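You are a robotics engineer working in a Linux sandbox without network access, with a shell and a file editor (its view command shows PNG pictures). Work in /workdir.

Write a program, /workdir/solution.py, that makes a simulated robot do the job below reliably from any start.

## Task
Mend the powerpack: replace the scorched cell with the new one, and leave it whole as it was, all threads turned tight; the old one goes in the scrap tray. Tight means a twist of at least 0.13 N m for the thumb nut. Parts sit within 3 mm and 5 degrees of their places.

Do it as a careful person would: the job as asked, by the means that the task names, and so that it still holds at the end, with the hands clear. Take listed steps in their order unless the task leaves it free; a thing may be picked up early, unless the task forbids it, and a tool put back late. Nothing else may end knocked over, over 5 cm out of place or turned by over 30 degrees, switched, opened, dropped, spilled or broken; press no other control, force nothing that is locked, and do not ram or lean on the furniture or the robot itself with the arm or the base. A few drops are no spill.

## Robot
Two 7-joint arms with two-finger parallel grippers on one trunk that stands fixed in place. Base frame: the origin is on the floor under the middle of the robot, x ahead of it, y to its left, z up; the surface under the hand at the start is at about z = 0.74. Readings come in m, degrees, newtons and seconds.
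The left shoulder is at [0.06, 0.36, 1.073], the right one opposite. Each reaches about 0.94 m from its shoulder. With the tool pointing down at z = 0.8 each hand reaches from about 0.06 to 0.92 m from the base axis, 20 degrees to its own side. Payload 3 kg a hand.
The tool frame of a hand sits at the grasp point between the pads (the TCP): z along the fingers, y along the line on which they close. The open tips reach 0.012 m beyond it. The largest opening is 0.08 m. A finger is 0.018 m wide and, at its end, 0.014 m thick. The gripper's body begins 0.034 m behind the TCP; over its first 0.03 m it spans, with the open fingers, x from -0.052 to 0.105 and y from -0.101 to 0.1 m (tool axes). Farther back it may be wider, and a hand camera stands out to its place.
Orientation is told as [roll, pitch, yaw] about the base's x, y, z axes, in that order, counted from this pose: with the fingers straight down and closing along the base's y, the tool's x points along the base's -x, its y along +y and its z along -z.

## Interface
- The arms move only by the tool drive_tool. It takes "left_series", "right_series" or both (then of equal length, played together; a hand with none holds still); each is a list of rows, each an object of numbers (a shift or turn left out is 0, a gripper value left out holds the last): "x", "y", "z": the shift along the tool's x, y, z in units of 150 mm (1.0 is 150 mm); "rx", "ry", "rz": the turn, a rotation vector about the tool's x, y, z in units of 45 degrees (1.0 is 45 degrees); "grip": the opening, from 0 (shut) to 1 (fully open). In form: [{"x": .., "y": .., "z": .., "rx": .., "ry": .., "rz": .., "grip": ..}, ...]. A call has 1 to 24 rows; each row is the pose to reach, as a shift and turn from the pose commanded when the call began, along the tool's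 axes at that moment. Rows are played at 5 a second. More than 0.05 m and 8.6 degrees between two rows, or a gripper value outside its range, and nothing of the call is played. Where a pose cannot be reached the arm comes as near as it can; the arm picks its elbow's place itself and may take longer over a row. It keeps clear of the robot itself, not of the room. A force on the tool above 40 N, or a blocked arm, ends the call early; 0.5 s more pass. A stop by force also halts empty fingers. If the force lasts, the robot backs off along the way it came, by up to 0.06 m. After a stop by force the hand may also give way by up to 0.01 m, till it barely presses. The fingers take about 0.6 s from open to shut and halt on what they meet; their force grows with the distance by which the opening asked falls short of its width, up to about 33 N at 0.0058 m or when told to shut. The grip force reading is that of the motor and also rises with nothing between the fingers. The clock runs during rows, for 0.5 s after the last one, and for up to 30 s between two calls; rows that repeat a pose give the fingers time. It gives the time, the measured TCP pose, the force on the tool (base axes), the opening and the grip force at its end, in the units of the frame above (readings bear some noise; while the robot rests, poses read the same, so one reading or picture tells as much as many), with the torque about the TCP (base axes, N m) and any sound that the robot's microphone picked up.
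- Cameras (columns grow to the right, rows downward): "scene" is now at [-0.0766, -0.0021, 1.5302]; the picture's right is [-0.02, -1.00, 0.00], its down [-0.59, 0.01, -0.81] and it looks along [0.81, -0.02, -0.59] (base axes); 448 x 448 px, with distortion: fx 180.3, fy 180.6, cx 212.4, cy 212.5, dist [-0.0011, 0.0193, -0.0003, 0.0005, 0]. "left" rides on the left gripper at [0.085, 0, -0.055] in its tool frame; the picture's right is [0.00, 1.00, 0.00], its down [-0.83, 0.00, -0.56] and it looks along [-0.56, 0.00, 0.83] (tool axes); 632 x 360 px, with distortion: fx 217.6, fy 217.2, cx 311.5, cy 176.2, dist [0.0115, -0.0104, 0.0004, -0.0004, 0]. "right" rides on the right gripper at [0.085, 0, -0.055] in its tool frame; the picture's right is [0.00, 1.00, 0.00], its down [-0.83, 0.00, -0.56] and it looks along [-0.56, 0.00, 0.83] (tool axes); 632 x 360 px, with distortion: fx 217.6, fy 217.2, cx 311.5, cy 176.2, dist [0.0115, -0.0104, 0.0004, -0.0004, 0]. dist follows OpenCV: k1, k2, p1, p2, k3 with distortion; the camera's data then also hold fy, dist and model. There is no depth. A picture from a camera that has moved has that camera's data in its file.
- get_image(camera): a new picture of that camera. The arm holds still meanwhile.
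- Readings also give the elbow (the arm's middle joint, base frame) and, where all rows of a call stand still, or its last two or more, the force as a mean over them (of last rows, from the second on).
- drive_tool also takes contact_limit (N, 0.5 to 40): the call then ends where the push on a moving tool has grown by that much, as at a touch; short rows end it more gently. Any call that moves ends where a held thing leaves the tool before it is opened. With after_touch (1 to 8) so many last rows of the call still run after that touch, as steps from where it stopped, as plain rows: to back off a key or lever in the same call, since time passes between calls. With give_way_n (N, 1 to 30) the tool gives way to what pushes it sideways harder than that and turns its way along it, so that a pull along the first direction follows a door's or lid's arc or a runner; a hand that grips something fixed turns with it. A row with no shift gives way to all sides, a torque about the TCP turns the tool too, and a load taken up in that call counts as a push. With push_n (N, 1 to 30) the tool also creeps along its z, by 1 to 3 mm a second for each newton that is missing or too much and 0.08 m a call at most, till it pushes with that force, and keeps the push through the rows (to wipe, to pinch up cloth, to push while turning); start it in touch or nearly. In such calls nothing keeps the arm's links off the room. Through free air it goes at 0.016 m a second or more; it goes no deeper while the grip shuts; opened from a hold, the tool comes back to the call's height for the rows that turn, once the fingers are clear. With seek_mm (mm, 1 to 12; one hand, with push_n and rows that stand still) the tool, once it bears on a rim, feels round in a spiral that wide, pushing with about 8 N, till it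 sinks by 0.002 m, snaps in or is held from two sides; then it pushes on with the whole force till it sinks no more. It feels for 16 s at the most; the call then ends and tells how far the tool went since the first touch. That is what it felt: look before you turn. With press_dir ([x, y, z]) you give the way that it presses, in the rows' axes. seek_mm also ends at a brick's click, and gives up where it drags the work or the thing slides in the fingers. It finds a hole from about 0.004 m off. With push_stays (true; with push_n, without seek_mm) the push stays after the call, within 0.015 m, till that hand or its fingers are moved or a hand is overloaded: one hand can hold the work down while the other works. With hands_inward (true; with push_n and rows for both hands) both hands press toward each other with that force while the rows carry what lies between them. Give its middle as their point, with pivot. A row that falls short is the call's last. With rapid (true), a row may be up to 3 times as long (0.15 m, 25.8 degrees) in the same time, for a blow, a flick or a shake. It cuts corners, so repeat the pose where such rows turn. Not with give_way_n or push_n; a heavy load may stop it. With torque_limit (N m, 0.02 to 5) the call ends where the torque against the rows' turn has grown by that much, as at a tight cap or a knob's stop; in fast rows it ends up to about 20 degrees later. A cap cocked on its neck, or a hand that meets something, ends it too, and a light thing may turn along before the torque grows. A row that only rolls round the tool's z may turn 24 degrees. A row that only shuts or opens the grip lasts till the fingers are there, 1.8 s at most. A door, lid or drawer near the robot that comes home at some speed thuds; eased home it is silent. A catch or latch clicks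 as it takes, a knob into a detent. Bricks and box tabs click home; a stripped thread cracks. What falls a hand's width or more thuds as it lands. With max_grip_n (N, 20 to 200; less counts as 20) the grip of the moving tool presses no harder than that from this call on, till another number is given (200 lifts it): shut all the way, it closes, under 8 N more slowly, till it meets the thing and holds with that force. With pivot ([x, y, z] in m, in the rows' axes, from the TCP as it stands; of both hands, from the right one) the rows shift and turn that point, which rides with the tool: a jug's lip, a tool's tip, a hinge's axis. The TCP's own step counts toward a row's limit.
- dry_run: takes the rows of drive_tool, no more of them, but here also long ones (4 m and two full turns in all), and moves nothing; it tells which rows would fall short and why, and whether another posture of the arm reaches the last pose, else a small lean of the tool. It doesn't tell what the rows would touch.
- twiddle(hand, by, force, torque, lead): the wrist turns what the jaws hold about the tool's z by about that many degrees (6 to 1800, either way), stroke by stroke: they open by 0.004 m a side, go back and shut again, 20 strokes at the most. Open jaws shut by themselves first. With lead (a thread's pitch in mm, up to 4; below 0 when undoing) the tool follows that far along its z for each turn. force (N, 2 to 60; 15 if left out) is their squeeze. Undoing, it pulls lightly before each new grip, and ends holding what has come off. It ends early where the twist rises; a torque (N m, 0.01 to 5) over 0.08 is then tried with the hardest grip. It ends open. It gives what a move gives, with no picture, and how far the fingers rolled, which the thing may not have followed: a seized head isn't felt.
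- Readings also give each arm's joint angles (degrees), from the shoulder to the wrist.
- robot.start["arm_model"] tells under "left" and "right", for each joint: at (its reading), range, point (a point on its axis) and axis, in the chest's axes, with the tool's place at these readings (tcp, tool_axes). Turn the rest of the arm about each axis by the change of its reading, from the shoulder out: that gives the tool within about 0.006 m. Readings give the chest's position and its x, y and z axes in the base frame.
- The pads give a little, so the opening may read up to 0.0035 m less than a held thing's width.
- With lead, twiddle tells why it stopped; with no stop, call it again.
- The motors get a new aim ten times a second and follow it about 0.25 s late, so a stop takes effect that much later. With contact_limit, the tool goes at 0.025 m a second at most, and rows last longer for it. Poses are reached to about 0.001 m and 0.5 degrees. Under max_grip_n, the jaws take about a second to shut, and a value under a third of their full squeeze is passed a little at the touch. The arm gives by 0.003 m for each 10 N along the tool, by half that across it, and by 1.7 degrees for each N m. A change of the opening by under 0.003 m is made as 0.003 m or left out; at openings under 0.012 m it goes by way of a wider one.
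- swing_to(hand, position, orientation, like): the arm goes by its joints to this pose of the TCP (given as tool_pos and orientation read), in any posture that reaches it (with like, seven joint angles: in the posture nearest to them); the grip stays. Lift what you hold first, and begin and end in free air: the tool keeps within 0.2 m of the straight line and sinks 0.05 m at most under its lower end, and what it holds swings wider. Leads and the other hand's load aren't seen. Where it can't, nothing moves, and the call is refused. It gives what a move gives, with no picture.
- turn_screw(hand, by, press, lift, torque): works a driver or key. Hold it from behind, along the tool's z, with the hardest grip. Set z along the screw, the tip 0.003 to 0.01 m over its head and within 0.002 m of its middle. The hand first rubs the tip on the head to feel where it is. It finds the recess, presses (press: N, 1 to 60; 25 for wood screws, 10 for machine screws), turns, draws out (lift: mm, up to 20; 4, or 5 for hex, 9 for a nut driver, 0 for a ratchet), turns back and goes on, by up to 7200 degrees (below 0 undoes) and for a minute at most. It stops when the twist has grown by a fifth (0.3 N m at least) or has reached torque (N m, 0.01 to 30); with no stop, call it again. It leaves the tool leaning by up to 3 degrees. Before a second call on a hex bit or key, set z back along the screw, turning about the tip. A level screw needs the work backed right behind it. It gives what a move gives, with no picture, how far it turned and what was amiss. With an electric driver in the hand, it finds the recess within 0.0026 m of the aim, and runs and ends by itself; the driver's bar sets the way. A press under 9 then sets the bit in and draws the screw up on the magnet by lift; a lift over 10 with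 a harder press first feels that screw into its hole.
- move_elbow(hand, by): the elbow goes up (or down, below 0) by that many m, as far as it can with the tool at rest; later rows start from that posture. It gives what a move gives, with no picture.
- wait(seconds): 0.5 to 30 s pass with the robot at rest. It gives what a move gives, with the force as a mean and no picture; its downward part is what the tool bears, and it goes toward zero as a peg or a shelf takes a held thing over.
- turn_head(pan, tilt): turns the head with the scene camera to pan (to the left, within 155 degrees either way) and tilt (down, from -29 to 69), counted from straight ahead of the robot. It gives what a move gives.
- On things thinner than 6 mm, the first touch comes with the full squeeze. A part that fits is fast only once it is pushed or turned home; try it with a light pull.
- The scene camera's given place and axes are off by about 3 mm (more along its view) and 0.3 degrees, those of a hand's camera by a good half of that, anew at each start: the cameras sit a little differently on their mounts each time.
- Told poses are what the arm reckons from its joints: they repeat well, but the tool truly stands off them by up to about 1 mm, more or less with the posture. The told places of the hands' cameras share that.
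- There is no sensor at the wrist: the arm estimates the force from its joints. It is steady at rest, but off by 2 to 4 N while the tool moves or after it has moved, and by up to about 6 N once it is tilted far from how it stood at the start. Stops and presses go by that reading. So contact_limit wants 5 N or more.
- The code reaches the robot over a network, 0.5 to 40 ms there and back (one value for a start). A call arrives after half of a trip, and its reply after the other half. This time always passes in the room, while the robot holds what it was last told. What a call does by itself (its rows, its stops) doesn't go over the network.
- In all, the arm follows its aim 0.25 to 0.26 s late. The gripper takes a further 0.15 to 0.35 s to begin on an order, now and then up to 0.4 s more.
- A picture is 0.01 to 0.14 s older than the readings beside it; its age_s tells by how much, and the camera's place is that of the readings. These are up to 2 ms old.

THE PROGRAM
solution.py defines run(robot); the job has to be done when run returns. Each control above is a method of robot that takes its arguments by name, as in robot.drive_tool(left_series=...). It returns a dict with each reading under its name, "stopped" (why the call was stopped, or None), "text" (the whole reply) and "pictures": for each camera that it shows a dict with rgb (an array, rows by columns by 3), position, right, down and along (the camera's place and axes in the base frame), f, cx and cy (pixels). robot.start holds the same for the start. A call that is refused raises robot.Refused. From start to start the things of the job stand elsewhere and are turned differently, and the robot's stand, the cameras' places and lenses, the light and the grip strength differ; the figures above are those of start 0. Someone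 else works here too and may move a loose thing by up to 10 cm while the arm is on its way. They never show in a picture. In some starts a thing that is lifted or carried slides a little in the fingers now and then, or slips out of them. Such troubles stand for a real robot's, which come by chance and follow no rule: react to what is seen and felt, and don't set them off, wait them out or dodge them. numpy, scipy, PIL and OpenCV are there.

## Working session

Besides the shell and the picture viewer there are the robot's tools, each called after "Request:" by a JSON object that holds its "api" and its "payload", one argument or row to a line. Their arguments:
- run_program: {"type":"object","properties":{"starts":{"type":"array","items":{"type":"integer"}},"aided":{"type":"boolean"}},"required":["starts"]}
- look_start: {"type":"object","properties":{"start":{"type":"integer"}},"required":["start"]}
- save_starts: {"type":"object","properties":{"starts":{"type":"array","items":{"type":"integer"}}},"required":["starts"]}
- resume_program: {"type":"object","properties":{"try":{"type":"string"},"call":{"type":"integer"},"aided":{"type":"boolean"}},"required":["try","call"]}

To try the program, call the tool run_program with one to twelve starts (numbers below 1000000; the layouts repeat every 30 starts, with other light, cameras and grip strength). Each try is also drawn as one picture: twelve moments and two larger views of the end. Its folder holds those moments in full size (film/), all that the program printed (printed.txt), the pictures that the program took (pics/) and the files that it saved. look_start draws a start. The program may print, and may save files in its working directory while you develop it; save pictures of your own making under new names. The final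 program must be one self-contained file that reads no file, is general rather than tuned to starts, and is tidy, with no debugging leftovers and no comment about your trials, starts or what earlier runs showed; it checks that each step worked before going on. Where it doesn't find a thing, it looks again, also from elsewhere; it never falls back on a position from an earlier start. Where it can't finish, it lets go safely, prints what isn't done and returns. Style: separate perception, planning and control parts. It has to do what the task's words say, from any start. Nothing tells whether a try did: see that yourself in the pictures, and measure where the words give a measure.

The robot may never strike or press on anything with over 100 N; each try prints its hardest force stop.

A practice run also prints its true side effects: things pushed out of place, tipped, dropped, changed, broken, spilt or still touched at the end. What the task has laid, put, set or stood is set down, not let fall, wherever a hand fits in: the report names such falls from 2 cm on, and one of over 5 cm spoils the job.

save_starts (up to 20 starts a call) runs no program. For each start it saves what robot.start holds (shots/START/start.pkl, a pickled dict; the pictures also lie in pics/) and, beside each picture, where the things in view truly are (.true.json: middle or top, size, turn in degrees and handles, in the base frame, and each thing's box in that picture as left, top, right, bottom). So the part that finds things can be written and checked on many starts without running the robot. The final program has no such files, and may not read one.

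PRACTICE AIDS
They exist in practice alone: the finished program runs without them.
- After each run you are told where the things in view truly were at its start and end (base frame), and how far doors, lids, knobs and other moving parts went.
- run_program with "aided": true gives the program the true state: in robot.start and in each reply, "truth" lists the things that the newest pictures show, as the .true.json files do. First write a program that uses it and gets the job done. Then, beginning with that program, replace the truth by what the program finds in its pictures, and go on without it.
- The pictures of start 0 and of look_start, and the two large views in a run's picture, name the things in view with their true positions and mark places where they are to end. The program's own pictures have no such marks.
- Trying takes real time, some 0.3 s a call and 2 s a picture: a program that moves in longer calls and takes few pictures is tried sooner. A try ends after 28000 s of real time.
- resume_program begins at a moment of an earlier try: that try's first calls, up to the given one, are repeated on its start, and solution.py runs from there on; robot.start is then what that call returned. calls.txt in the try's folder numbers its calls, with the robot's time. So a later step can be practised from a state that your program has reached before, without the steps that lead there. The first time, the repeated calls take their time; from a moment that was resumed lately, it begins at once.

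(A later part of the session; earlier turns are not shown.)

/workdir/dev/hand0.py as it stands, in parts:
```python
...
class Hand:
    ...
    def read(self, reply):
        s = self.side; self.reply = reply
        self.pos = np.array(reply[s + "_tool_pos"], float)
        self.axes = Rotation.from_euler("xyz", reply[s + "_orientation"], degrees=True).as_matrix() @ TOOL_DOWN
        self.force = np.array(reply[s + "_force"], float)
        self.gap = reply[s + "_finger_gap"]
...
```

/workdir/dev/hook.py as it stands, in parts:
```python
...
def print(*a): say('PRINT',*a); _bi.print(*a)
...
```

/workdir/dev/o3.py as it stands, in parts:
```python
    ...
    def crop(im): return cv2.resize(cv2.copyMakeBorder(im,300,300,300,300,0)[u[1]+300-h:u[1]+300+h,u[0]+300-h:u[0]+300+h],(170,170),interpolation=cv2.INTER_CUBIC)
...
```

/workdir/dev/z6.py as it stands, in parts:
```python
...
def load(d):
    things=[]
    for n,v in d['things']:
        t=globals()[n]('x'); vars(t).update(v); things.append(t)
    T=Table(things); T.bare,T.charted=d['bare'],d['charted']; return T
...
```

Request:
{"api": "run_program", "payload": {
  "starts": [212,213,214,215,216,217,218,219,220,221,222,223]
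}}

```text
start 212: the program ran to its end; ended at 1350 s after 408 calls; force stops 0; side effects: none; picture: runs/058_start212/film.png
truly, at the start (base frame, m): cell frame middle [0.613, -0.045, 0.81], turned -90.0 degrees; contact lid middle [0.613, -0.045, 0.822], turned -90.0 degrees; battery cell middle [0.613, -0.011, 0.781], turned -90.0 degrees; battery cell middle [0.613, -0.033, 0.781], turned -90.0 degrees; new cell middle [0.729, 0.021, 0.773], turned 128.0 degrees; battery cell middle [0.613, -0.079, 0.781], turned -90.0 degrees; thumb nut middle [0.613, 0.018, 0.836], turned -90.0 degrees; thumb nut middle [0.613, -0.108, 0.836], turned -90.0 degrees; scorched cell middle [0.613, -0.056, 0.781], turned -90.0 degrees; scrap tray top [0.635, -0.195, 0.744], turned -90.0 degrees; cell stand middle [0.613, 0.105, 0.751], turned -90.0 degrees; swab tube middle [0.52, -0.294, 0.785], turned -90.0 degrees; orange keycap middle [0.644, 0.192, 0.745], turned -90.0 degrees; red lens brush middle [0.43, -0.312, 0.788], turned -90.0 degrees; grey keycap middle [0.696, 0.192, 0.745], turned -97.0 degrees; grey keycap middle [0.644, 0.24, 0.745], turned -90.0 degrees
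truly, at the end (base frame, m): cell frame middle [0.612, -0.044, 0.81], turned -90.0 degrees; contact lid middle [0.612, -0.044, 0.822], turned -90.0 degrees; battery cell middle [0.612, -0.011, 0.781], turned -89.0 degrees; battery cell middle [0.612, -0.033, 0.781], turned -90.0 degrees; new cell middle [0.612, -0.055, 0.781], turned 158.0 degrees; battery cell middle [0.612, -0.078, 0.781], turned -90.0 degrees; thumb nut middle [0.612, 0.019, 0.836], turned -90.0 degrees; thumb nut middle [0.612, -0.107, 0.836], turned 137.0 degrees; scorched cell middle [0.635, -0.192, 0.777], turned -90.0 degrees; scrap tray top [0.635, -0.195, 0.744], turned -90.0 degrees; screen spray middle [0.44, -0.444, 0.795], turned -90.0 degrees; air blower middle [0.435, -0.377, 0.798], turned -90.0 degrees; red lens brush middle [0.43, -0.312, 0.788], turned -90.0 degrees; putty pot middle [0.525, -0.417, 0.769], turned -90.0 degrees; lens fluid bottle middle [0.53, -0.347, 0.774], turned -90.0 degrees; swab tube middle [0.52, -0.294, 0.785], turned -90.0 degrees
The powerpack is mended.

start 213: the program ran to its end; ended at 1307 s after 393 calls; force stops 0; side effects: none; picture: runs/058_start213/film.png
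truly, at the start (base frame, m): cell frame middle [0.513, 0.055, 0.81], turned -90.0 degrees; contact lid middle [0.513, 0.055, 0.822], turned -90.0 degrees; new cell middle [0.463, 0.266, 0.773], turned 59.0 degrees; thumb nut middle [0.513, 0.118, 0.836], turned -90.0 degrees; scrap tray top [0.468, -0.091, 0.744], turned 11.0 degrees; teal keycap middle [0.544, 0.388, 0.745], turned -83.0 degrees; teal keycap middle [0.596, 0.388, 0.745], turned -83.0 degrees; grey keycap middle [0.544, 0.34, 0.745], turned -90.0 degrees; orange keycap middle [0.596, 0.34, 0.745], turned -97.0 degrees; orange keycap middle [0.544, 0.292, 0.745], turned -90.0 degrees; grey keycap middle [0.596, 0.292, 0.745], turned -97.0 degrees; black knob middle [0.675, 0.355, 0.748], turned -90.0 degrees; circuit board middle [0.637, 0.54, 0.764], turned -90.0 degrees; keypad base middle [0.545, 0.54, 0.755], turned -90.0 degrees; scrap tray middle [0.468, -0.091, 0.752], turned 11.0 degrees; powerpack leaflet middle [0.808, 0.09, 0.873], turned -91.0 degrees
truly, at the end (base frame, m): cell frame middle [0.514, 0.054, 0.81], turned -90.0 degrees; contact lid middle [0.514, 0.054, 0.822], turned -90.0 degrees; battery cell middle [0.514, 0.088, 0.781], turned -90.0 degrees; battery cell middle [0.514, 0.066, 0.781], turned -90.0 degrees; new cell middle [0.514, 0.043, 0.781], turned 58.0 degrees; battery cell middle [0.514, 0.02, 0.781], turned -90.0 degrees; thumb nut middle [0.514, 0.117, 0.836], turned 114.0 degrees; thumb nut middle [0.514, -0.009, 0.836], turned 128.0 degrees; scorched cell middle [0.468, -0.088, 0.777], turned -90.0 degrees; scrap tray top [0.468, -0.091, 0.744], turned 11.0 degrees; screen spray middle [0.34, -0.344, 0.795], turned -90.0 degrees; putty pot middle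 [0.425, -0.317, 0.769], turned -90.0 degrees; air blower middle [0.335, -0.277, 0.798], turned -90.0 degrees; keypad base middle [0.545, 0.54, 0.755], turned -90.0 degrees; lens fluid bottle middle [0.43, -0.247, 0.774], turned -90.0 degrees; red lens brush middle [0.33, -0.212, 0.788], turned -90.0 degrees
The powerpack is mended.

start 214: the program ran to its end; ended at 1362 s after 438 calls; force stops 0; side effects: none; picture: runs/058_start214/film.png
truly, at the start (base frame, m): cell frame middle [0.613, 0.005, 0.81], turned -90.0 degrees; contact lid middle [0.613, 0.005, 0.822], turned -90.0 degrees; battery cell middle [0.613, 0.039, 0.781], turned -90.0 degrees; battery cell middle [0.613, 0.017, 0.781], turned -90.0 degrees; new cell middle [0.448, 0.121, 0.773], turned 37.0 degrees; battery cell middle [0.613, -0.029, 0.781], turned -90.0 degrees; thumb nut middle [0.613, 0.068, 0.836], turned -90.0 degrees; thumb nut middle [0.613, -0.058, 0.836], turned -90.0 degrees; scorched cell middle [0.613, -0.006, 0.781], turned -90.0 degrees; scrap tray top [0.614, -0.144, 0.744], turned -107.0 degrees; swab tube middle [0.52, -0.244, 0.785], turned -90.0 degrees; cell stand middle [0.613, 0.155, 0.751], turned -90.0 degrees; lens fluid bottle middle [0.53, -0.297, 0.774], turned -90.0 degrees; orange keycap middle [0.644, 0.242, 0.745], turned -90.0 degrees; grey keycap middle [0.643, 0.29, 0.745], turned -90.0 degrees; cleaning caddy middle [0.533, -0.322, 0.752], turned -90.0 degrees
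truly, at the end (base frame, m): cell frame middle [0.613, 0.005, 0.81], turned -90.0 degrees; contact lid middle [0.613, 0.005, 0.822], turned -90.0 degrees; battery cell middle [0.613, 0.039, 0.781], turned -90.0 degrees; battery cell middle [0.613, 0.016, 0.781], turned -90.0 degrees; new cell middle [0.613, -0.006, 0.781], turned 37.0 degrees; battery cell middle [0.613, -0.029, 0.781], turned -90.0 degrees; thumb nut middle [0.613, 0.068, 0.836], turned 166.0 degrees; thumb nut middle [0.613, -0.058, 0.836], turned -35.0 degrees; scorched cell middle [0.614, -0.142, 0.777], turned -90.0 degrees; scrap tray top [0.614, -0.144, 0.744], turned -107.0 degrees; screen spray middle [0.44, -0.394, 0.795], turned -90.0 degrees; air blower middle [0.435, -0.327, 0.798], turned -90.0 degrees; putty pot middle [0.525, -0.367, 0.769], turned -90.0 degrees; red lens brush middle [0.43, -0.262, 0.788], turned -90.0 degrees; lens fluid bottle middle [0.53, -0.297, 0.774], turned -90.0 degrees; swab tube middle [0.52, -0.244, 0.785], turned -90.0 degrees
While trying to take the first thumb nut off: the thumb nut has left the fingers.
The powerpack is mended.

start 215: the program ran to its end; ended at 1318 s after 393 calls; force stops 0; side effects: none; picture: runs/058_start215/film.png
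truly, at the start (base frame, m): cell frame middle [0.563, 0.055, 0.81], turned -90.0 degrees; contact lid middle [0.563, 0.055, 0.822], turned -90.0 degrees; new cell middle [0.466, -0.009, 0.773], turned 30.0 degrees; thumb nut middle [0.563, 0.118, 0.836], turned -90.0 degrees; thumb nut middle [0.563, -0.008, 0.836], turned -90.0 degrees; scrap tray top [0.597, -0.095, 0.744], turned 168.0 degrees; swab tube middle [0.47, -0.194, 0.785], turned -90.0 degrees; lens fluid bottle middle [0.48, -0.247, 0.774], turned -90.0 degrees; scrap tray middle [0.597, -0.095, 0.752], turned 168.0 degrees; cleaning caddy middle [0.483, -0.272, 0.752], turned -90.0 degrees; red lens brush middle [0.38, -0.212, 0.788], turned -90.0 degrees; putty pot middle [0.475, -0.317, 0.769], turned -90.0 degrees; air blower middle [0.385, -0.277, 0.798], turned -90.0 degrees; screen spray middle [0.39, -0.344, 0.795], turned -90.0 degrees; powerpack base middle [0.563, 0.055, 0.79], turned -90.0 degrees; cell stand middle [0.563, 0.205, 0.751], turned -90.0 degrees
truly, at the end (base frame, m): cell frame middle [0.562, 0.055, 0.81], turned -91.0 degrees; contact lid middle [0.562, 0.055, 0.822], turned -91.0 degrees; battery cell middle [0.563, 0.088, 0.781], turned -91.0 degrees; battery cell middle [0.563, 0.066, 0.781], turned -91.0 degrees; new cell middle [0.562, 0.043, 0.781], turned 73.0 degrees; battery cell middle [0.561, 0.021, 0.781], turned -91.0 degrees; thumb nut middle [0.564, 0.118, 0.836], turned 49.0 degrees; thumb nut middle [0.561, -0.008, 0.836], turned -168.0 degrees; scorched cell middle [0.598, -0.093, 0.777], turned -90.0 degrees; scrap tray top [0.597, -0.095, 0.744], turned 168.0 degrees; screen spray middle [0.39, -0.344, 0.795], turned -90.0 degrees; air blower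 middle [0.385, -0.277, 0.798], turned -90.0 degrees; putty pot middle [0.475, -0.317, 0.769], turned -90.0 degrees; red lens brush middle [0.38, -0.212, 0.788], turned -90.0 degrees; keypad base middle [0.595, 0.54, 0.755], turned -90.0 degrees; lens fluid bottle middle [0.48, -0.247, 0.774], turned -90.0 degrees
The powerpack is mended.

start 216: the program ran to its end; ended at 1235 s after 345 calls; force stops 0; side effects: none; picture: runs/058_start216/film.png
truly, at the start (base frame, m): cell frame middle [0.513, 0.005, 0.81], turned -90.0 degrees; contact lid middle [0.513, 0.005, 0.822], turned -90.0 degrees; new cell middle [0.351, 0.109, 0.773], turned 143.0 degrees; thumb nut middle [0.513, 0.068, 0.836], turned -90.0 degrees; thumb nut middle [0.513, -0.058, 0.836], turned -90.0 degrees; scrap tray top [0.535, -0.145, 0.744], turned -90.0 degrees; scrap tray middle [0.535, -0.145, 0.752], turned -90.0 degrees; swab tube middle [0.42, -0.244, 0.785], turned -90.0 degrees; cleaning caddy middle [0.433, -0.322, 0.752], turned -90.0 degrees; lens fluid bottle middle [0.43, -0.297, 0.774], turned -90.0 degrees; putty pot middle [0.425, -0.367, 0.769], turned -90.0 degrees; green cloth middle [0.755, -0.397, 0.758], its own corners [[0.816, -0.3, 0.743], [0.733, -0.369, 0.741], [0.672, -0.501, 0.741], [0.827, -0.375, 0.741]], 22% lying open; black knob middle [0.675, 0.305, 0.748], turned -90.0 degrees; orange keycap middle [0.596, 0.29, 0.745], turned -97.0 degrees; grey keycap middle [0.596, 0.242, 0.745], turned -97.0 degrees; teal keycap middle [0.596, 0.338, 0.745], turned -83.0 degrees
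truly, at the end (base frame, m): cell frame middle [0.512, 0.005, 0.81], turned -91.0 degrees; contact lid middle [0.512, 0.005, 0.822], turned -91.0 degrees; battery cell middle [0.512, 0.039, 0.781], turned -90.0 degrees; battery cell middle [0.512, 0.017, 0.781], turned -91.0 degrees; new cell middle [0.511, -0.006, 0.781], turned 143.0 degrees; battery cell middle [0.511, -0.028, 0.781], turned -90.0 degrees; thumb nut middle [0.512, 0.068, 0.836], turned 112.0 degrees; thumb nut middle [0.511, -0.058, 0.836], turned 153.0 degrees; scorched cell middle [0.535, -0.143, 0.777], turned -90.0 degrees; scrap tray top [0.535, -0.145, 0.744], turned -90.0 degrees; screen spray middle [0.34, -0.394, 0.795], turned -90.0 degrees; putty pot middle [0.425, -0.367, 0.769], turned -90.0 degrees; air blower middle [0.335, -0.327, 0.798], turned -90.0 degrees; red lens brush middle [0.33, -0.262, 0.788], turned -90.0 degrees; lens fluid bottle middle [0.43, -0.297, 0.774], turned -90.0 degrees; swab tube middle [0.42, -0.244, 0.785], turned -90.0 degrees
The powerpack is mended.

start 217: the program ran to its end; ended at 1309 s after 401 calls; force stops 0; side effects: none; picture: runs/058_start217/film.png
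truly, at the start (base frame, m): cell frame middle [0.613, 0.005, 0.81], turned -90.0 degrees; contact lid middle [0.613, 0.005, 0.822], turned -90.0 degrees; battery cell middle [0.613, 0.039, 0.781], turned -90.0 degrees; battery cell middle [0.613, 0.017, 0.781], turned -90.0 degrees; new cell middle [0.723, 0.049, 0.773], turned -110.0 degrees; battery cell middle [0.613, -0.029, 0.781], turned -90.0 degrees; thumb nut middle [0.613, 0.068, 0.836], turned -90.0 degrees; thumb nut middle [0.613, -0.058, 0.836], turned -90.0 degrees; scorched cell middle [0.613, -0.006, 0.781], turned -90.0 degrees; scrap tray top [0.635, -0.145, 0.744], turned -90.0 degrees; swab tube middle [0.52, -0.244, 0.785], turned -90.0 degrees; cell stand middle [0.613, 0.155, 0.751], turned -90.0 degrees; lens fluid bottle middle [0.53, -0.297, 0.774], turned -90.0 degrees; cleaning caddy middle [0.533, -0.322, 0.752], turned -90.0 degrees; orange keycap middle [0.644, 0.242, 0.745], turned -90.0 degrees; putty pot middle [0.525, -0.367, 0.769], turned -90.0 degrees
truly, at the end (base frame, m): cell frame middle [0.613, 0.003, 0.81], turned -91.0 degrees; contact lid middle [0.613, 0.003, 0.822], turned -91.0 degrees; battery cell middle [0.613, 0.037, 0.781], turned -90.0 degrees; battery cell middle [0.613, 0.015, 0.781], turned -90.0 degrees; new cell middle [0.613, -0.008, 0.781], turned -110.0 degrees; battery cell middle [0.612, -0.03, 0.781], turned -90.0 degrees; thumb nut middle [0.613, 0.066, 0.836], turned -67.0 degrees; thumb nut middle [0.612, -0.06, 0.836], turned -160.0 degrees; scorched cell middle [0.635, -0.142, 0.777], turned -90.0 degrees; scrap tray top [0.635, -0.145, 0.744], turned -90.0 degrees; screen spray middle [0.44, -0.394, 0.795], turned -90.0 degrees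; air blower middle [0.435, -0.327, 0.798], turned -90.0 degrees; putty pot middle [0.525, -0.367, 0.769], turned -90.0 degrees; red lens brush middle [0.43, -0.262, 0.788], turned -90.0 degrees; lens fluid bottle middle [0.53, -0.297, 0.774], turned -90.0 degrees; swab tube middle [0.52, -0.244, 0.785], turned -90.0 degrees
While trying to screw the first thumb nut on: the thumb nut has left the fingers.
The powerpack is mended.

start 218: the program ran to its end; ended at 1317 s after 396 calls; force stops 0; side effects: none; picture: runs/058_start218/film.png
truly, at the start (base frame, m): cell frame middle [0.563, 0.055, 0.81], turned -90.0 degrees; contact lid middle [0.563, 0.055, 0.822], turned -90.0 degrees; battery cell middle [0.563, 0.089, 0.781], turned -90.0 degrees; battery cell middle [0.563, 0.066, 0.781], turned -90.0 degrees; new cell middle [0.62, 0.14, 0.773], turned -51.0 degrees; battery cell middle [0.563, 0.021, 0.781], turned -90.0 degrees; thumb nut middle [0.563, 0.118, 0.836], turned -90.0 degrees; thumb nut middle [0.563, -0.008, 0.836], turned -90.0 degrees; scorched cell middle [0.563, 0.044, 0.781], turned -90.0 degrees; scrap tray top [0.593, -0.102, 0.744], turned 178.0 degrees; orange keycap middle [0.593, 0.292, 0.745], turned -90.0 degrees; cell stand middle [0.563, 0.205, 0.751], turned -90.0 degrees; grey keycap middle [0.593, 0.34, 0.745], turned -90.0 degrees; teal keycap middle [0.593, 0.388, 0.745], turned -83.0 degrees; grey keycap middle [0.646, 0.292, 0.745], turned -97.0 degrees; orange keycap middle [0.646, 0.34, 0.745], turned -97.0 degrees
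truly, at the end (base frame, m): cell frame middle [0.562, 0.055, 0.81], turned -91.0 degrees; contact lid middle [0.562, 0.055, 0.822], turned -91.0 degrees; battery cell middle [0.563, 0.089, 0.781], turned -91.0 degrees; battery cell middle [0.562, 0.066, 0.781], turned -91.0 degrees; new cell middle [0.562, 0.044, 0.781], turned -7.0 degrees; battery cell middle [0.561, 0.021, 0.781], turned -91.0 degrees; thumb nut middle [0.563, 0.118, 0.836], turned 163.0 degrees; thumb nut middle [0.561, -0.008, 0.836], turned 140.0 degrees; scorched cell middle [0.594, -0.099, 0.777], turned -90.0 degrees; scrap tray top [0.593, -0.102, 0.744], turned 178.0 degrees; screen spray middle [0.39, -0.344, 0.795], turned -90.0 degrees; air blower middle [0.385, -0.277, 0.798], turned -90.0 degrees; putty pot middle [0.475, -0.317, 0.769], turned -90.0 degrees; red lens brush middle [0.38, -0.212, 0.788], turned -90.0 degrees; keypad base middle [0.595, 0.54, 0.755], turned -90.0 degrees; lens fluid bottle middle [0.48, -0.247, 0.774], turned -90.0 degrees
The powerpack is mended.

start 219: the program ran to its end; ended at 1343 s after 414 calls; force stops 0; side effects: none; picture: runs/058_start219/film.png
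truly, at the start (base frame, m): cell frame middle [0.513, 0.005, 0.81], turned -90.0 degrees; contact lid middle [0.513, 0.005, 0.822], turned -90.0 degrees; new cell middle [0.6, 0.039, 0.773], turned -91.0 degrees; thumb nut middle [0.513, 0.068, 0.836], turned -90.0 degrees; thumb nut middle [0.513, -0.058, 0.836], turned -90.0 degrees; scrap tray top [0.611, -0.068, 0.744], turned -157.0 degrees; swab tube middle [0.42, -0.244, 0.785], turned -90.0 degrees; scrap tray middle [0.611, -0.068, 0.752], turned -157.0 degrees; lens fluid bottle middle [0.43, -0.297, 0.774], turned -90.0 degrees; cleaning caddy middle [0.433, -0.322, 0.752], turned -90.0 degrees; powerpack base middle [0.513, 0.005, 0.79], turned -90.0 degrees; putty pot middle [0.425, -0.367, 0.769], turned -90.0 degrees; red lens brush middle [0.33, -0.262, 0.788], turned -90.0 degrees; teal keycap middle [0.596, 0.338, 0.745], turned -83.0 degrees; teal keycap middle [0.544, 0.338, 0.745], turned -83.0 degrees; orange keycap middle [0.596, 0.29, 0.745], turned -97.0 degrees
truly, at the end (base frame, m): cell frame middle [0.513, 0.005, 0.81], turned -90.0 degrees; contact lid middle [0.513, 0.005, 0.822], turned -90.0 degrees; battery cell middle [0.514, 0.039, 0.781], turned -89.0 degrees; battery cell middle [0.513, 0.016, 0.781], turned -90.0 degrees; new cell middle [0.513, -0.006, 0.781], turned -106.0 degrees; battery cell middle [0.514, -0.029, 0.781], turned -90.0 degrees; thumb nut middle [0.514, 0.068, 0.836], turned 111.0 degrees; thumb nut middle [0.513, -0.058, 0.836], turned 140.0 degrees; scorched cell middle [0.61, -0.067, 0.777], turned -120.0 degrees; scrap tray top [0.611, -0.068, 0.744], turned -157.0 degrees; screen spray middle [0.34, -0.394, 0.795], turned -90.0 degrees;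 putty pot middle [0.425, -0.367, 0.769], turned -90.0 degrees; air blower middle [0.335, -0.327, 0.798], turned -90.0 degrees; red lens brush middle [0.33, -0.262, 0.788], turned -90.0 degrees; lens fluid bottle middle [0.43, -0.297, 0.774], turned -90.0 degrees; swab tube middle [0.42, -0.244, 0.785], turned -90.0 degrees
The powerpack is mended.

start 220: the program ran to its end; ended at 1323 s after 400 calls; force stops 0; side effects: none; picture: runs/058_start220/film.png
truly, at the start (base frame, m): cell frame middle [0.513, 0.005, 0.81], turned -90.0 degrees; contact lid middle [0.513, 0.005, 0.822], turned -90.0 degrees; new cell middle [0.418, 0.023, 0.773], turned 156.0 degrees; thumb nut middle [0.513, 0.068, 0.836], turned -90.0 degrees; thumb nut middle [0.513, -0.058, 0.836], turned -90.0 degrees; scrap tray top [0.535, -0.145, 0.744], turned -90.0 degrees; swab tube middle [0.42, -0.244, 0.785], turned -90.0 degrees; lens fluid bottle middle [0.43, -0.297, 0.774], turned -90.0 degrees; red lens brush middle [0.33, -0.262, 0.788], turned -90.0 degrees; cleaning caddy middle [0.433, -0.322, 0.752], turned -90.0 degrees; scrap tray middle [0.535, -0.145, 0.752], turned -90.0 degrees; putty pot middle [0.425, -0.367, 0.769], turned -90.0 degrees; air blower middle [0.335, -0.327, 0.798], turned -90.0 degrees; grey keycap middle [0.544, 0.29, 0.745], turned -90.0 degrees; orange keycap middle [0.596, 0.29, 0.745], turned -97.0 degrees; orange keycap middle [0.544, 0.242, 0.745], turned -90.0 degrees
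truly, at the end (base frame, m): cell frame middle [0.511, 0.004, 0.81], turned -90.0 degrees; contact lid middle [0.511, 0.005, 0.822], turned -90.0 degrees; battery cell middle [0.511, 0.038, 0.781], turned -90.0 degrees; battery cell middle [0.511, 0.016, 0.781], turned -90.0 degrees; new cell middle [0.511, -0.007, 0.781], turned 157.0 degrees; battery cell middle [0.511, -0.029, 0.781], turned -90.0 degrees; thumb nut middle [0.511, 0.067, 0.836], turned -66.0 degrees; thumb nut middle [0.511, -0.059, 0.836], turned 103.0 degrees; scorched cell middle [0.535, -0.142, 0.777], turned -90.0 degrees; scrap tray top [0.535, -0.145, 0.744], turned -90.0 degrees; screen spray middle [0.34, -0.394, 0.795], turned -90.0 degrees; putty pot middle [0.425, -0.367, 0.769], turned -90.0 degrees; air blower middle [0.335, -0.327, 0.798], turned -90.0 degrees; red lens brush middle [0.33, -0.262, 0.788], turned -90.0 degrees; lens fluid bottle middle [0.43, -0.297, 0.774], turned -90.0 degrees; swab tube middle [0.42, -0.244, 0.785], turned -90.0 degrees
The powerpack is mended.

start 221: the program ran to its end; ended at 1320 s after 399 calls; force stops 0; side effects: none; picture: runs/058_start221/film.png
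truly, at the start (base frame, m): cell frame middle [0.563, 0.055, 0.81], turned -90.0 degrees; contact lid middle [0.563, 0.055, 0.822], turned -90.0 degrees; new cell middle [0.5, -0.029, 0.773], turned -102.0 degrees; thumb nut middle [0.563, 0.118, 0.836], turned -90.0 degrees; thumb nut middle [0.563, -0.008, 0.836], turned -90.0 degrees; scrap tray top [0.585, -0.095, 0.744], turned -90.0 degrees; swab tube middle [0.47, -0.194, 0.785], turned -90.0 degrees; lens fluid bottle middle [0.48, -0.247, 0.774], turned -90.0 degrees; grey keycap middle [0.593, 0.34, 0.745], turned -90.0 degrees; orange keycap middle [0.593, 0.292, 0.745], turned -90.0 degrees; teal keycap middle [0.593, 0.388, 0.745], turned -83.0 degrees; scrap tray middle [0.585, -0.095, 0.752], turned -90.0 degrees; orange keycap middle [0.646, 0.34, 0.745], turned -97.0 degrees; cleaning caddy middle [0.483, -0.272, 0.752], turned -90.0 degrees; grey keycap middle [0.646, 0.292, 0.745], turned -97.0 degrees; teal keycap middle [0.646, 0.388, 0.745], turned -83.0 degrees
truly, at the end (base frame, m): cell frame middle [0.563, 0.055, 0.81], turned -91.0 degrees; contact lid middle [0.563, 0.055, 0.822], turned -91.0 degrees; battery cell middle [0.564, 0.089, 0.781], turned -90.0 degrees; battery cell middle [0.564, 0.067, 0.781], turned -91.0 degrees; new cell middle [0.563, 0.044, 0.781], turned -57.0 degrees; battery cell middle [0.563, 0.022, 0.781], turned -91.0 degrees; thumb nut middle [0.564, 0.118, 0.836], turned 121.0 degrees; thumb nut middle [0.563, -0.008, 0.836], turned 138.0 degrees; scorched cell middle [0.585, -0.091, 0.777], turned -90.0 degrees; scrap tray top [0.585, -0.095, 0.744], turned -90.0 degrees; screen spray middle [0.39, -0.344, 0.795], turned -90.0 degrees; air blower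 middle [0.385, -0.277, 0.798], turned -90.0 degrees; putty pot middle [0.475, -0.317, 0.769], turned -90.0 degrees; red lens brush middle [0.38, -0.212, 0.788], turned -90.0 degrees; keypad base middle [0.595, 0.54, 0.755], turned -90.0 degrees; lens fluid bottle middle [0.48, -0.247, 0.774], turned -90.0 degrees
The powerpack is mended.

start 222: the program ran to its end; ended at 1346 s after 434 calls; force stops 0; side effects: none; picture: runs/058_start222/film.png
truly, at the start (base frame, m): contact lid middle [0.563, -0.045, 0.822], turned -90.0 degrees; new cell middle [0.555, 0.188, 0.773], turned 158.0 degrees; thumb nut middle [0.563, 0.018, 0.836], turned -90.0 degrees; thumb nut middle [0.563, -0.108, 0.836], turned -90.0 degrees; scrap tray top [0.656, -0.09, 0.744], turned -8.0 degrees; swab tube middle [0.47, -0.294, 0.785], turned -90.0 degrees; lens fluid bottle middle [0.48, -0.347, 0.774], turned -90.0 degrees; cell stand middle [0.563, 0.105, 0.751], turned -90.0 degrees; red lens brush middle [0.38, -0.312, 0.788], turned -90.0 degrees; orange keycap middle [0.594, 0.192, 0.745], turned -90.0 degrees; cleaning caddy middle [0.483, -0.372, 0.752], turned -90.0 degrees; grey keycap middle [0.594, 0.24, 0.745], turned -90.0 degrees; putty pot middle [0.475, -0.417, 0.769], turned -90.0 degrees; grey keycap middle [0.646, 0.192, 0.745], turned -97.0 degrees; air blower middle [0.385, -0.377, 0.798], turned -90.0 degrees; teal keycap middle [0.593, 0.288, 0.745], turned -83.0 degrees
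truly, at the end (base frame, m): cell frame middle [0.563, -0.045, 0.81], turned -90.0 degrees; contact lid middle [0.563, -0.045, 0.822], turned -90.0 degrees; battery cell middle [0.563, -0.012, 0.781], turned -90.0 degrees; battery cell middle [0.563, -0.034, 0.781], turned -90.0 degrees; new cell middle [0.563, -0.056, 0.781], turned 165.0 degrees; battery cell middle [0.563, -0.079, 0.781], turned -90.0 degrees; thumb nut middle [0.563, 0.018, 0.836], turned -63.0 degrees; thumb nut middle [0.564, -0.108, 0.836], turned -69.0 degrees; scorched cell middle [0.656, -0.087, 0.777], turned -96.0 degrees; scrap tray top [0.657, -0.09, 0.744], turned -8.0 degrees; screen spray middle [0.39, -0.444, 0.795], turned -90.0 degrees; air blower middle [0.385, -0.377, 0.798], turned -90.0 degrees; putty pot middle [0.475, -0.417, 0.769], turned -90.0 degrees; red lens brush middle [0.38, -0.312, 0.788], turned -90.0 degrees; lens fluid bottle middle [0.48, -0.347, 0.774], turned -90.0 degrees; swab tube middle [0.47, -0.294, 0.785], turned -90.0 degrees
While trying to take the first thumb nut off: the thumb nut has left the fingers.
While trying to take the lid off: the lid has left the fingers.
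The powerpack is mended.

start 223: the program ran to its end; ended at 1349 s after 424 calls; force stops 0; side effects: none; picture: runs/058_start223/film.png
truly, at the start (base frame, m): cell frame middle [0.513, 0.005, 0.81], turned -90.0 degrees; contact lid middle [0.513, 0.005, 0.822], turned -90.0 degrees; new cell middle [0.589, 0.152, 0.773], turned -136.0 degrees; thumb nut middle [0.513, 0.068, 0.836], turned -90.0 degrees; thumb nut middle [0.513, -0.058, 0.836], turned -90.0 degrees; scrap tray top [0.535, -0.145, 0.744], turned -90.0 degrees; swab tube middle [0.42, -0.244, 0.785], turned -90.0 degrees; scrap tray middle [0.535, -0.145, 0.752], turned -90.0 degrees; cell stand middle [0.513, 0.155, 0.751], turned -90.0 degrees; orange keycap middle [0.544, 0.242, 0.745], turned -90.0 degrees; lens fluid bottle middle [0.43, -0.297, 0.774], turned -90.0 degrees; grey keycap middle [0.544, 0.29, 0.745], turned -90.0 degrees; red lens brush middle [0.33, -0.262, 0.788], turned -90.0 degrees; grey keycap middle [0.596, 0.242, 0.745], turned -97.0 degrees; orange keycap middle [0.596, 0.29, 0.745], turned -97.0 degrees; powerpack base middle [0.513, 0.005, 0.79], turned -90.0 degrees
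truly, at the end (base frame, m): cell frame middle [0.514, 0.005, 0.81], turned -90.0 degrees; contact lid middle [0.514, 0.005, 0.822], turned -90.0 degrees; battery cell middle [0.514, 0.039, 0.781], turned -89.0 degrees; battery cell middle [0.514, 0.016, 0.781], turned -90.0 degrees; new cell middle [0.514, -0.006, 0.781], turned -136.0 degrees; battery cell middle [0.514, -0.029, 0.781], turned -90.0 degrees; thumb nut middle [0.514, 0.068, 0.836], turned 113.0 degrees; thumb nut middle [0.514, -0.058, 0.836], turned 49.0 degrees; scorched cell middle [0.535, -0.142, 0.777], turned -89.0 degrees; scrap tray top [0.535, -0.145, 0.744], turned -90.0 degrees; screen spray middle [0.34, -0.394, 0.795], turned -90.0 degrees; putty pot middle [0.425, -0.367, 0.769], turned -90.0 degrees; air blower middle [0.335, -0.327, 0.798], turned -90.0 degrees; red lens brush middle [0.33, -0.262, 0.788], turned -90.0 degrees; lens fluid bottle middle [0.43, -0.297, 0.774], turned -90.0 degrees; swab tube middle [0.42, -0.244, 0.785], turned -90.0 degrees
The powerpack is mended.
```

```bash
cd /workdir && md5sum solution.py && ls runs/058_start222 && python3 - <<'E'
import json
l=json.load(open('runs/058_start222/log.json'))
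print(type(l), len(l))
if isinstance(l,dict):
    for k,v in l.items(): print(k, str(v)[:400])
else:
    for e in l[-12:]: print(str(e)[:600])
E
tail -30 runs/058_start222/calls.txt | cut -c1-250
```

```text
812f57ae800b12f4f925a581458ccd32  solution.py
calls.txt
film
film.png
pics
printed.txt
solution.py
405 1285.1 s drive_tool
406 1286.0 s drive_tool
407 1286.9 s drive_tool
408 1287.8 s drive_tool
409 1289.7 s drive_tool
410 1291.3 s drive_tool
411 1292.2 s drive_tool
412 1304.5 s twiddle
413 1305.4 s drive_tool
414 1318.0 s twiddle
415 1318.7 s drive_tool
416 1319.8 s drive_tool
417 1321.9 s drive_tool
418 1325.8 s drive_tool
419 1326.7 s move_elbow
420 1327.8 s drive_tool
421 1328.9 s drive_tool
422 1332.2 s drive_tool
423 1332.2 s get_image
424 1334.5 s drive_tool
425 1335.4 s drive_tool
426 1335.4 s get_image
427 1336.6 s drive_tool
428 1336.6 s get_image
429 1337.7 s drive_tool
430 1339.0 s drive_tool
431 1339.0 s get_image
432 1341.7 s drive_tool
433 1345.2 s drive_tool
434 1346.1 s move_elbowTraceback (most recent call last):
  File "<stdin>", line 2, in <module>
FileNotFoundError: [Errno 2] No such file or directory: 'runs/058_start222/log.json'
```

View /workdir/runs/058_start222/film.png

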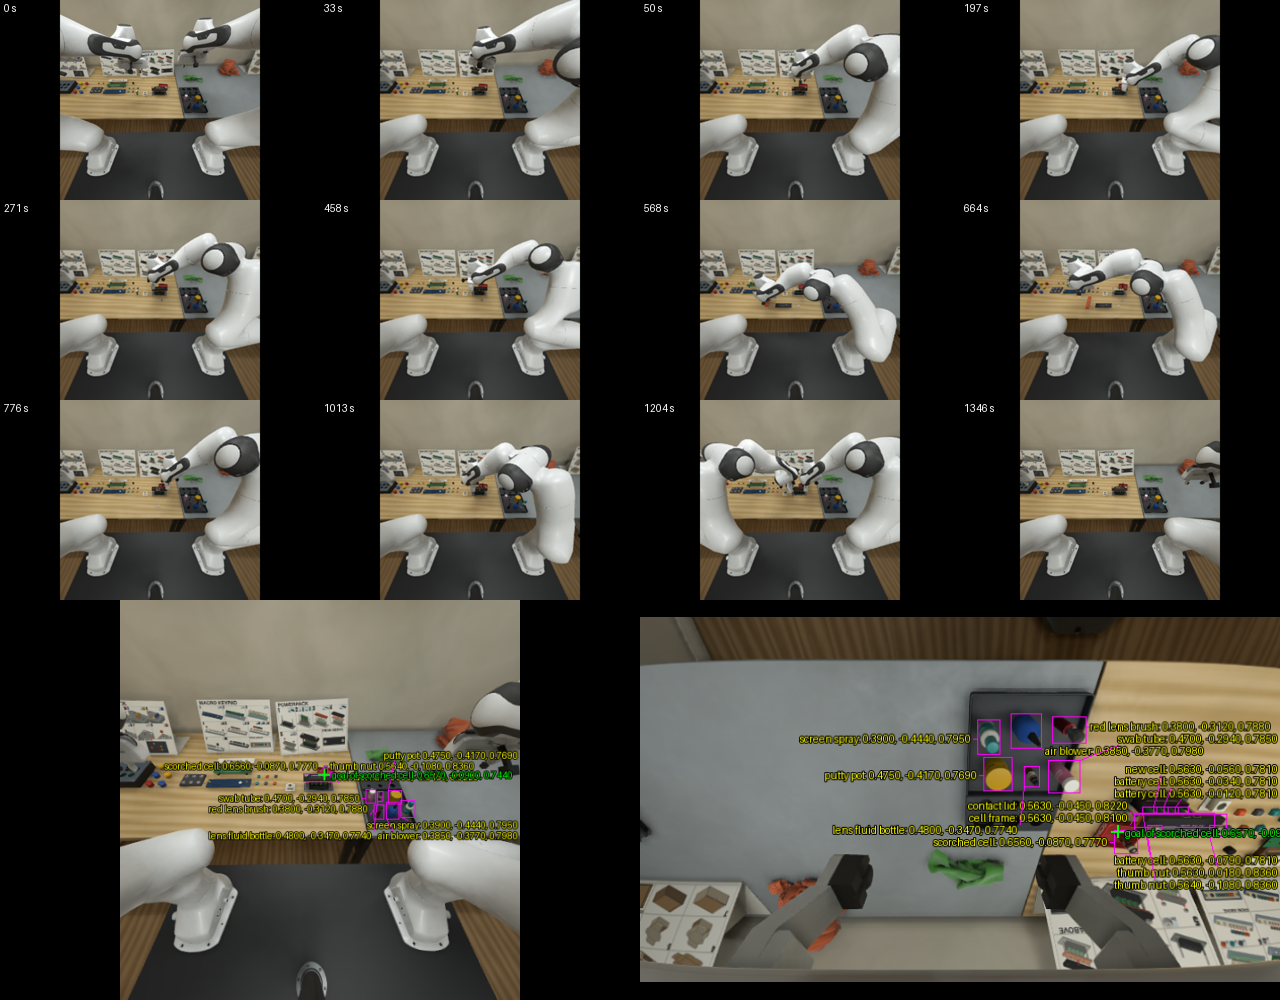

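```bash
cd /workdir && python3 - <<'E'
import glob, re
from PIL import Image, ImageDraw
W,H=316,240
sheet=Image.new('RGB',(W*4,H*6))
for k,s in enumerate(range(212,224)):
    d=f'runs/058_start{s}'
    ps=sorted(glob.glob(d+'/pics/*right*.png'), key=lambda p:int(re.findall(r'/(\d+)_',p)[-1]))
    for j,p in enumerate((ps[-1],ps[-3])):
        im=Image.open(p).convert('RGB').crop((158,30,474,270))
        ImageDraw.Draw(im).text((4,4),f'{s} {p.split("/")[-1]}',fill=(255,255,0))
        sheet.paste(im,((k%2*2+j)*W,k//2*H))
    calls=[l.split() for l in open(d+'/calls.txt')]
    tw=[(i,float(c[1])-float(calls[i-1][1])) for i,c in enumerate(calls) if i and c[-1]=='twiddle']
    print(s,len(tw),[(i+1,round(t,1)) for i,t in tw[-8:]], '|', open(d+'/printed.txt').read().strip().replace('\n',' / '))
sheet.save('v/a.png')
E
cmp solution.py runs/058_start222/solution.py && echo same
```

```text
212 21 [(351, 15.1), (353, 5.7), (355, 5.8), (357, 5.8), (359, 12.5), (361, 12.5), (386, 12.6), (388, 12.3)] | The powerpack is mended.
213 21 [(338, 5.1), (340, 5.1), (342, 5.2), (344, 5.7), (346, 13.1), (348, 13.6), (371, 12.3), (373, 12.3)] | The powerpack is mended.
214 20 [(381, 5.7), (383, 5.1), (385, 5.1), (387, 5.7), (389, 14.1), (391, 12.5), (416, 12.8), (418, 12.5)] | While trying to take the first thumb nut off: the thumb nut has left the fingers. / The powerpack is mended.
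215 21 [(338, 5.7), (340, 6.0), (342, 5.8), (344, 5.2), (346, 13.6), (348, 13.1), (371, 12.4), (373, 12.5)] | The powerpack is mended.
216 19 [(275, 26.6), (293, 5.7), (295, 5.2), (297, 6.0), (299, 13.3), (301, 12.4), (323, 12.3), (325, 12.4)] | The powerpack is mended.
217 18 [(316, 34.1), (325, 17.7), (348, 5.1), (350, 5.8), (352, 14.2), (354, 12.5), (379, 12.2), (381, 12.3)] | While trying to screw the first thumb nut on: the thumb nut has left the fingers. / The powerpack is mended.
218 21 [(339, 5.1), (341, 5.7), (343, 5.7), (345, 5.7), (347, 12.6), (349, 12.4), (374, 12.6), (376, 12.6)] | The powerpack is mended.
219 21 [(345, 5.7), (347, 5.1), (349, 6.0), (351, 5.8), (353, 12.5), (355, 12.8), (378, 12.4), (380, 12.4)] | The powerpack is mended.
220 21 [(343, 5.7), (345, 5.7), (347, 5.7), (349, 5.8), (351, 12.3), (353, 12.9), (378, 12.3), (380, 12.3)] | The powerpack is mended.
221 23 [(344, 5.1), (346, 5.7), (348, 5.8), (350, 12.6), (352, 12.4), (375, 12.2), (377, 5.8), (379, 12.2)] | The powerpack is mended.
222 21 [(363, 5.1), (365, 5.7), (367, 5.7), (369, 5.7), (371, 13.6), (373, 12.7), (412, 12.3), (414, 12.6)] | While trying to take the first thumb nut off: the thumb nut has left the fingers. / While trying to take the lid off: the lid has left the fingers. / The powerpack is mended.
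223 20 [(355, 5.1), (357, 5.7), (359, 5.7), (361, 5.7), (363, 13.5), (365, 12.4), (388, 13.1), (390, 12.3)] | The powerpack is mended.
same
```

View /workdir/v/a.png

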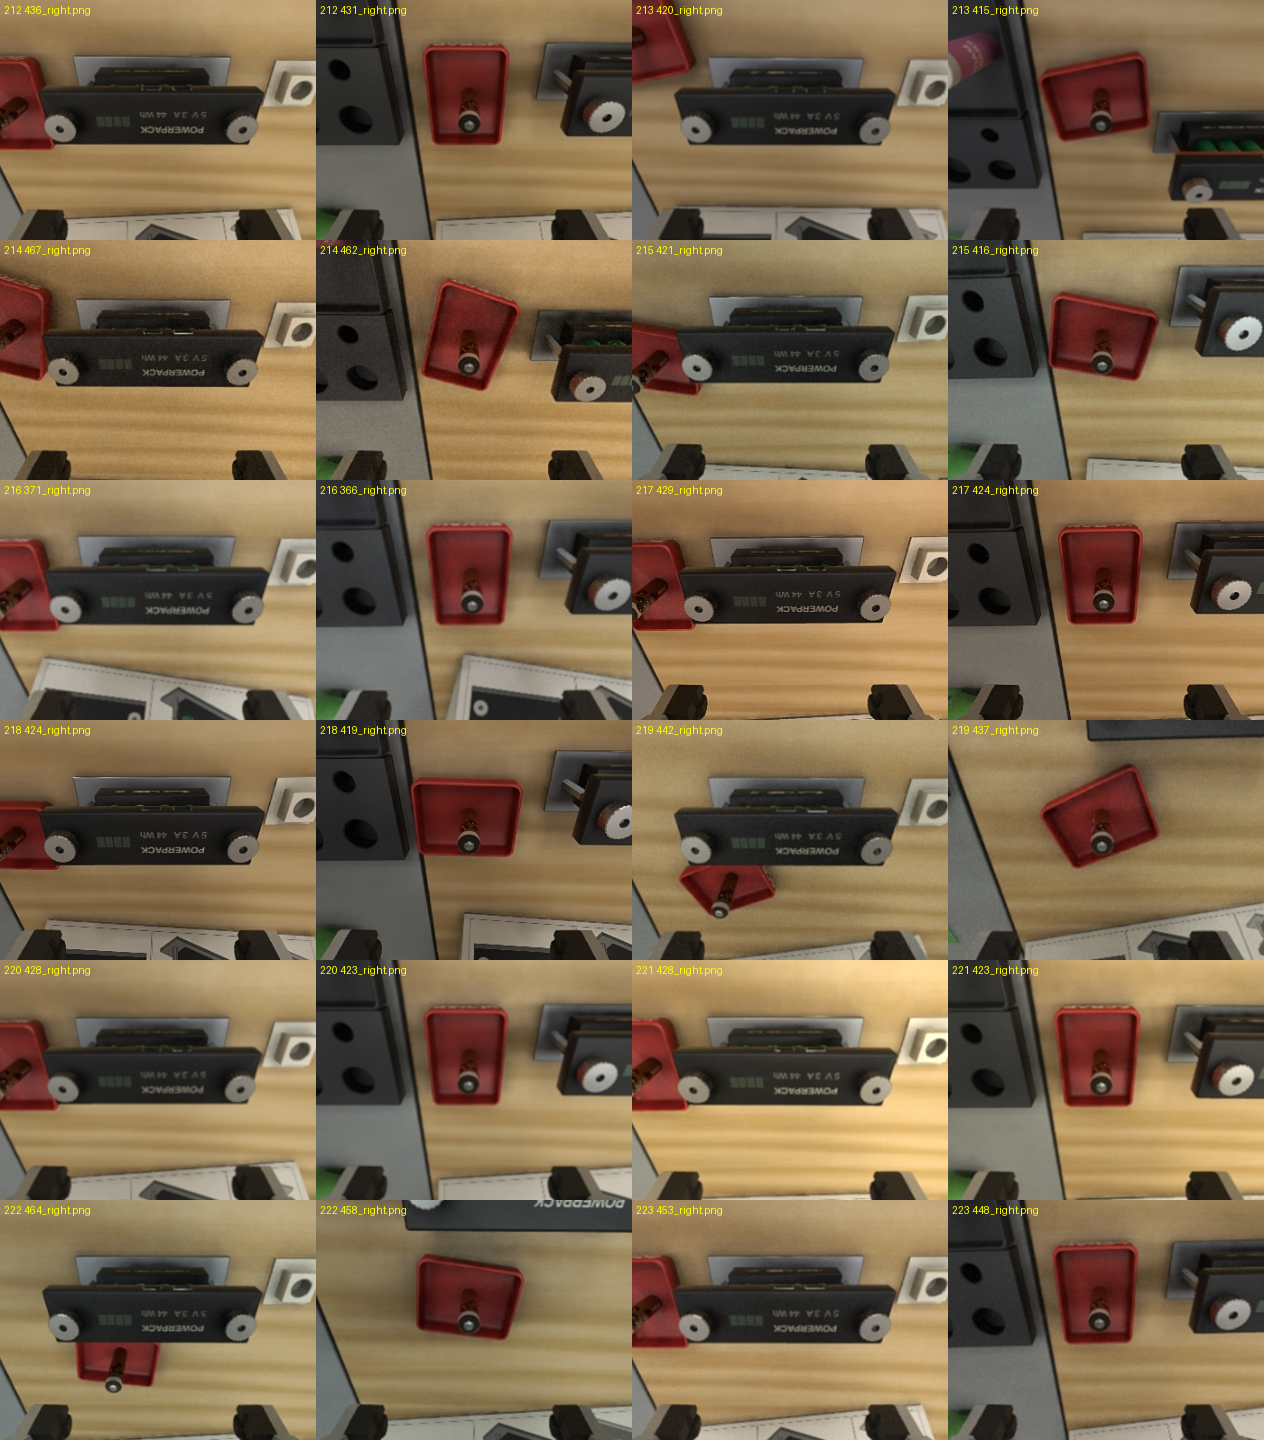

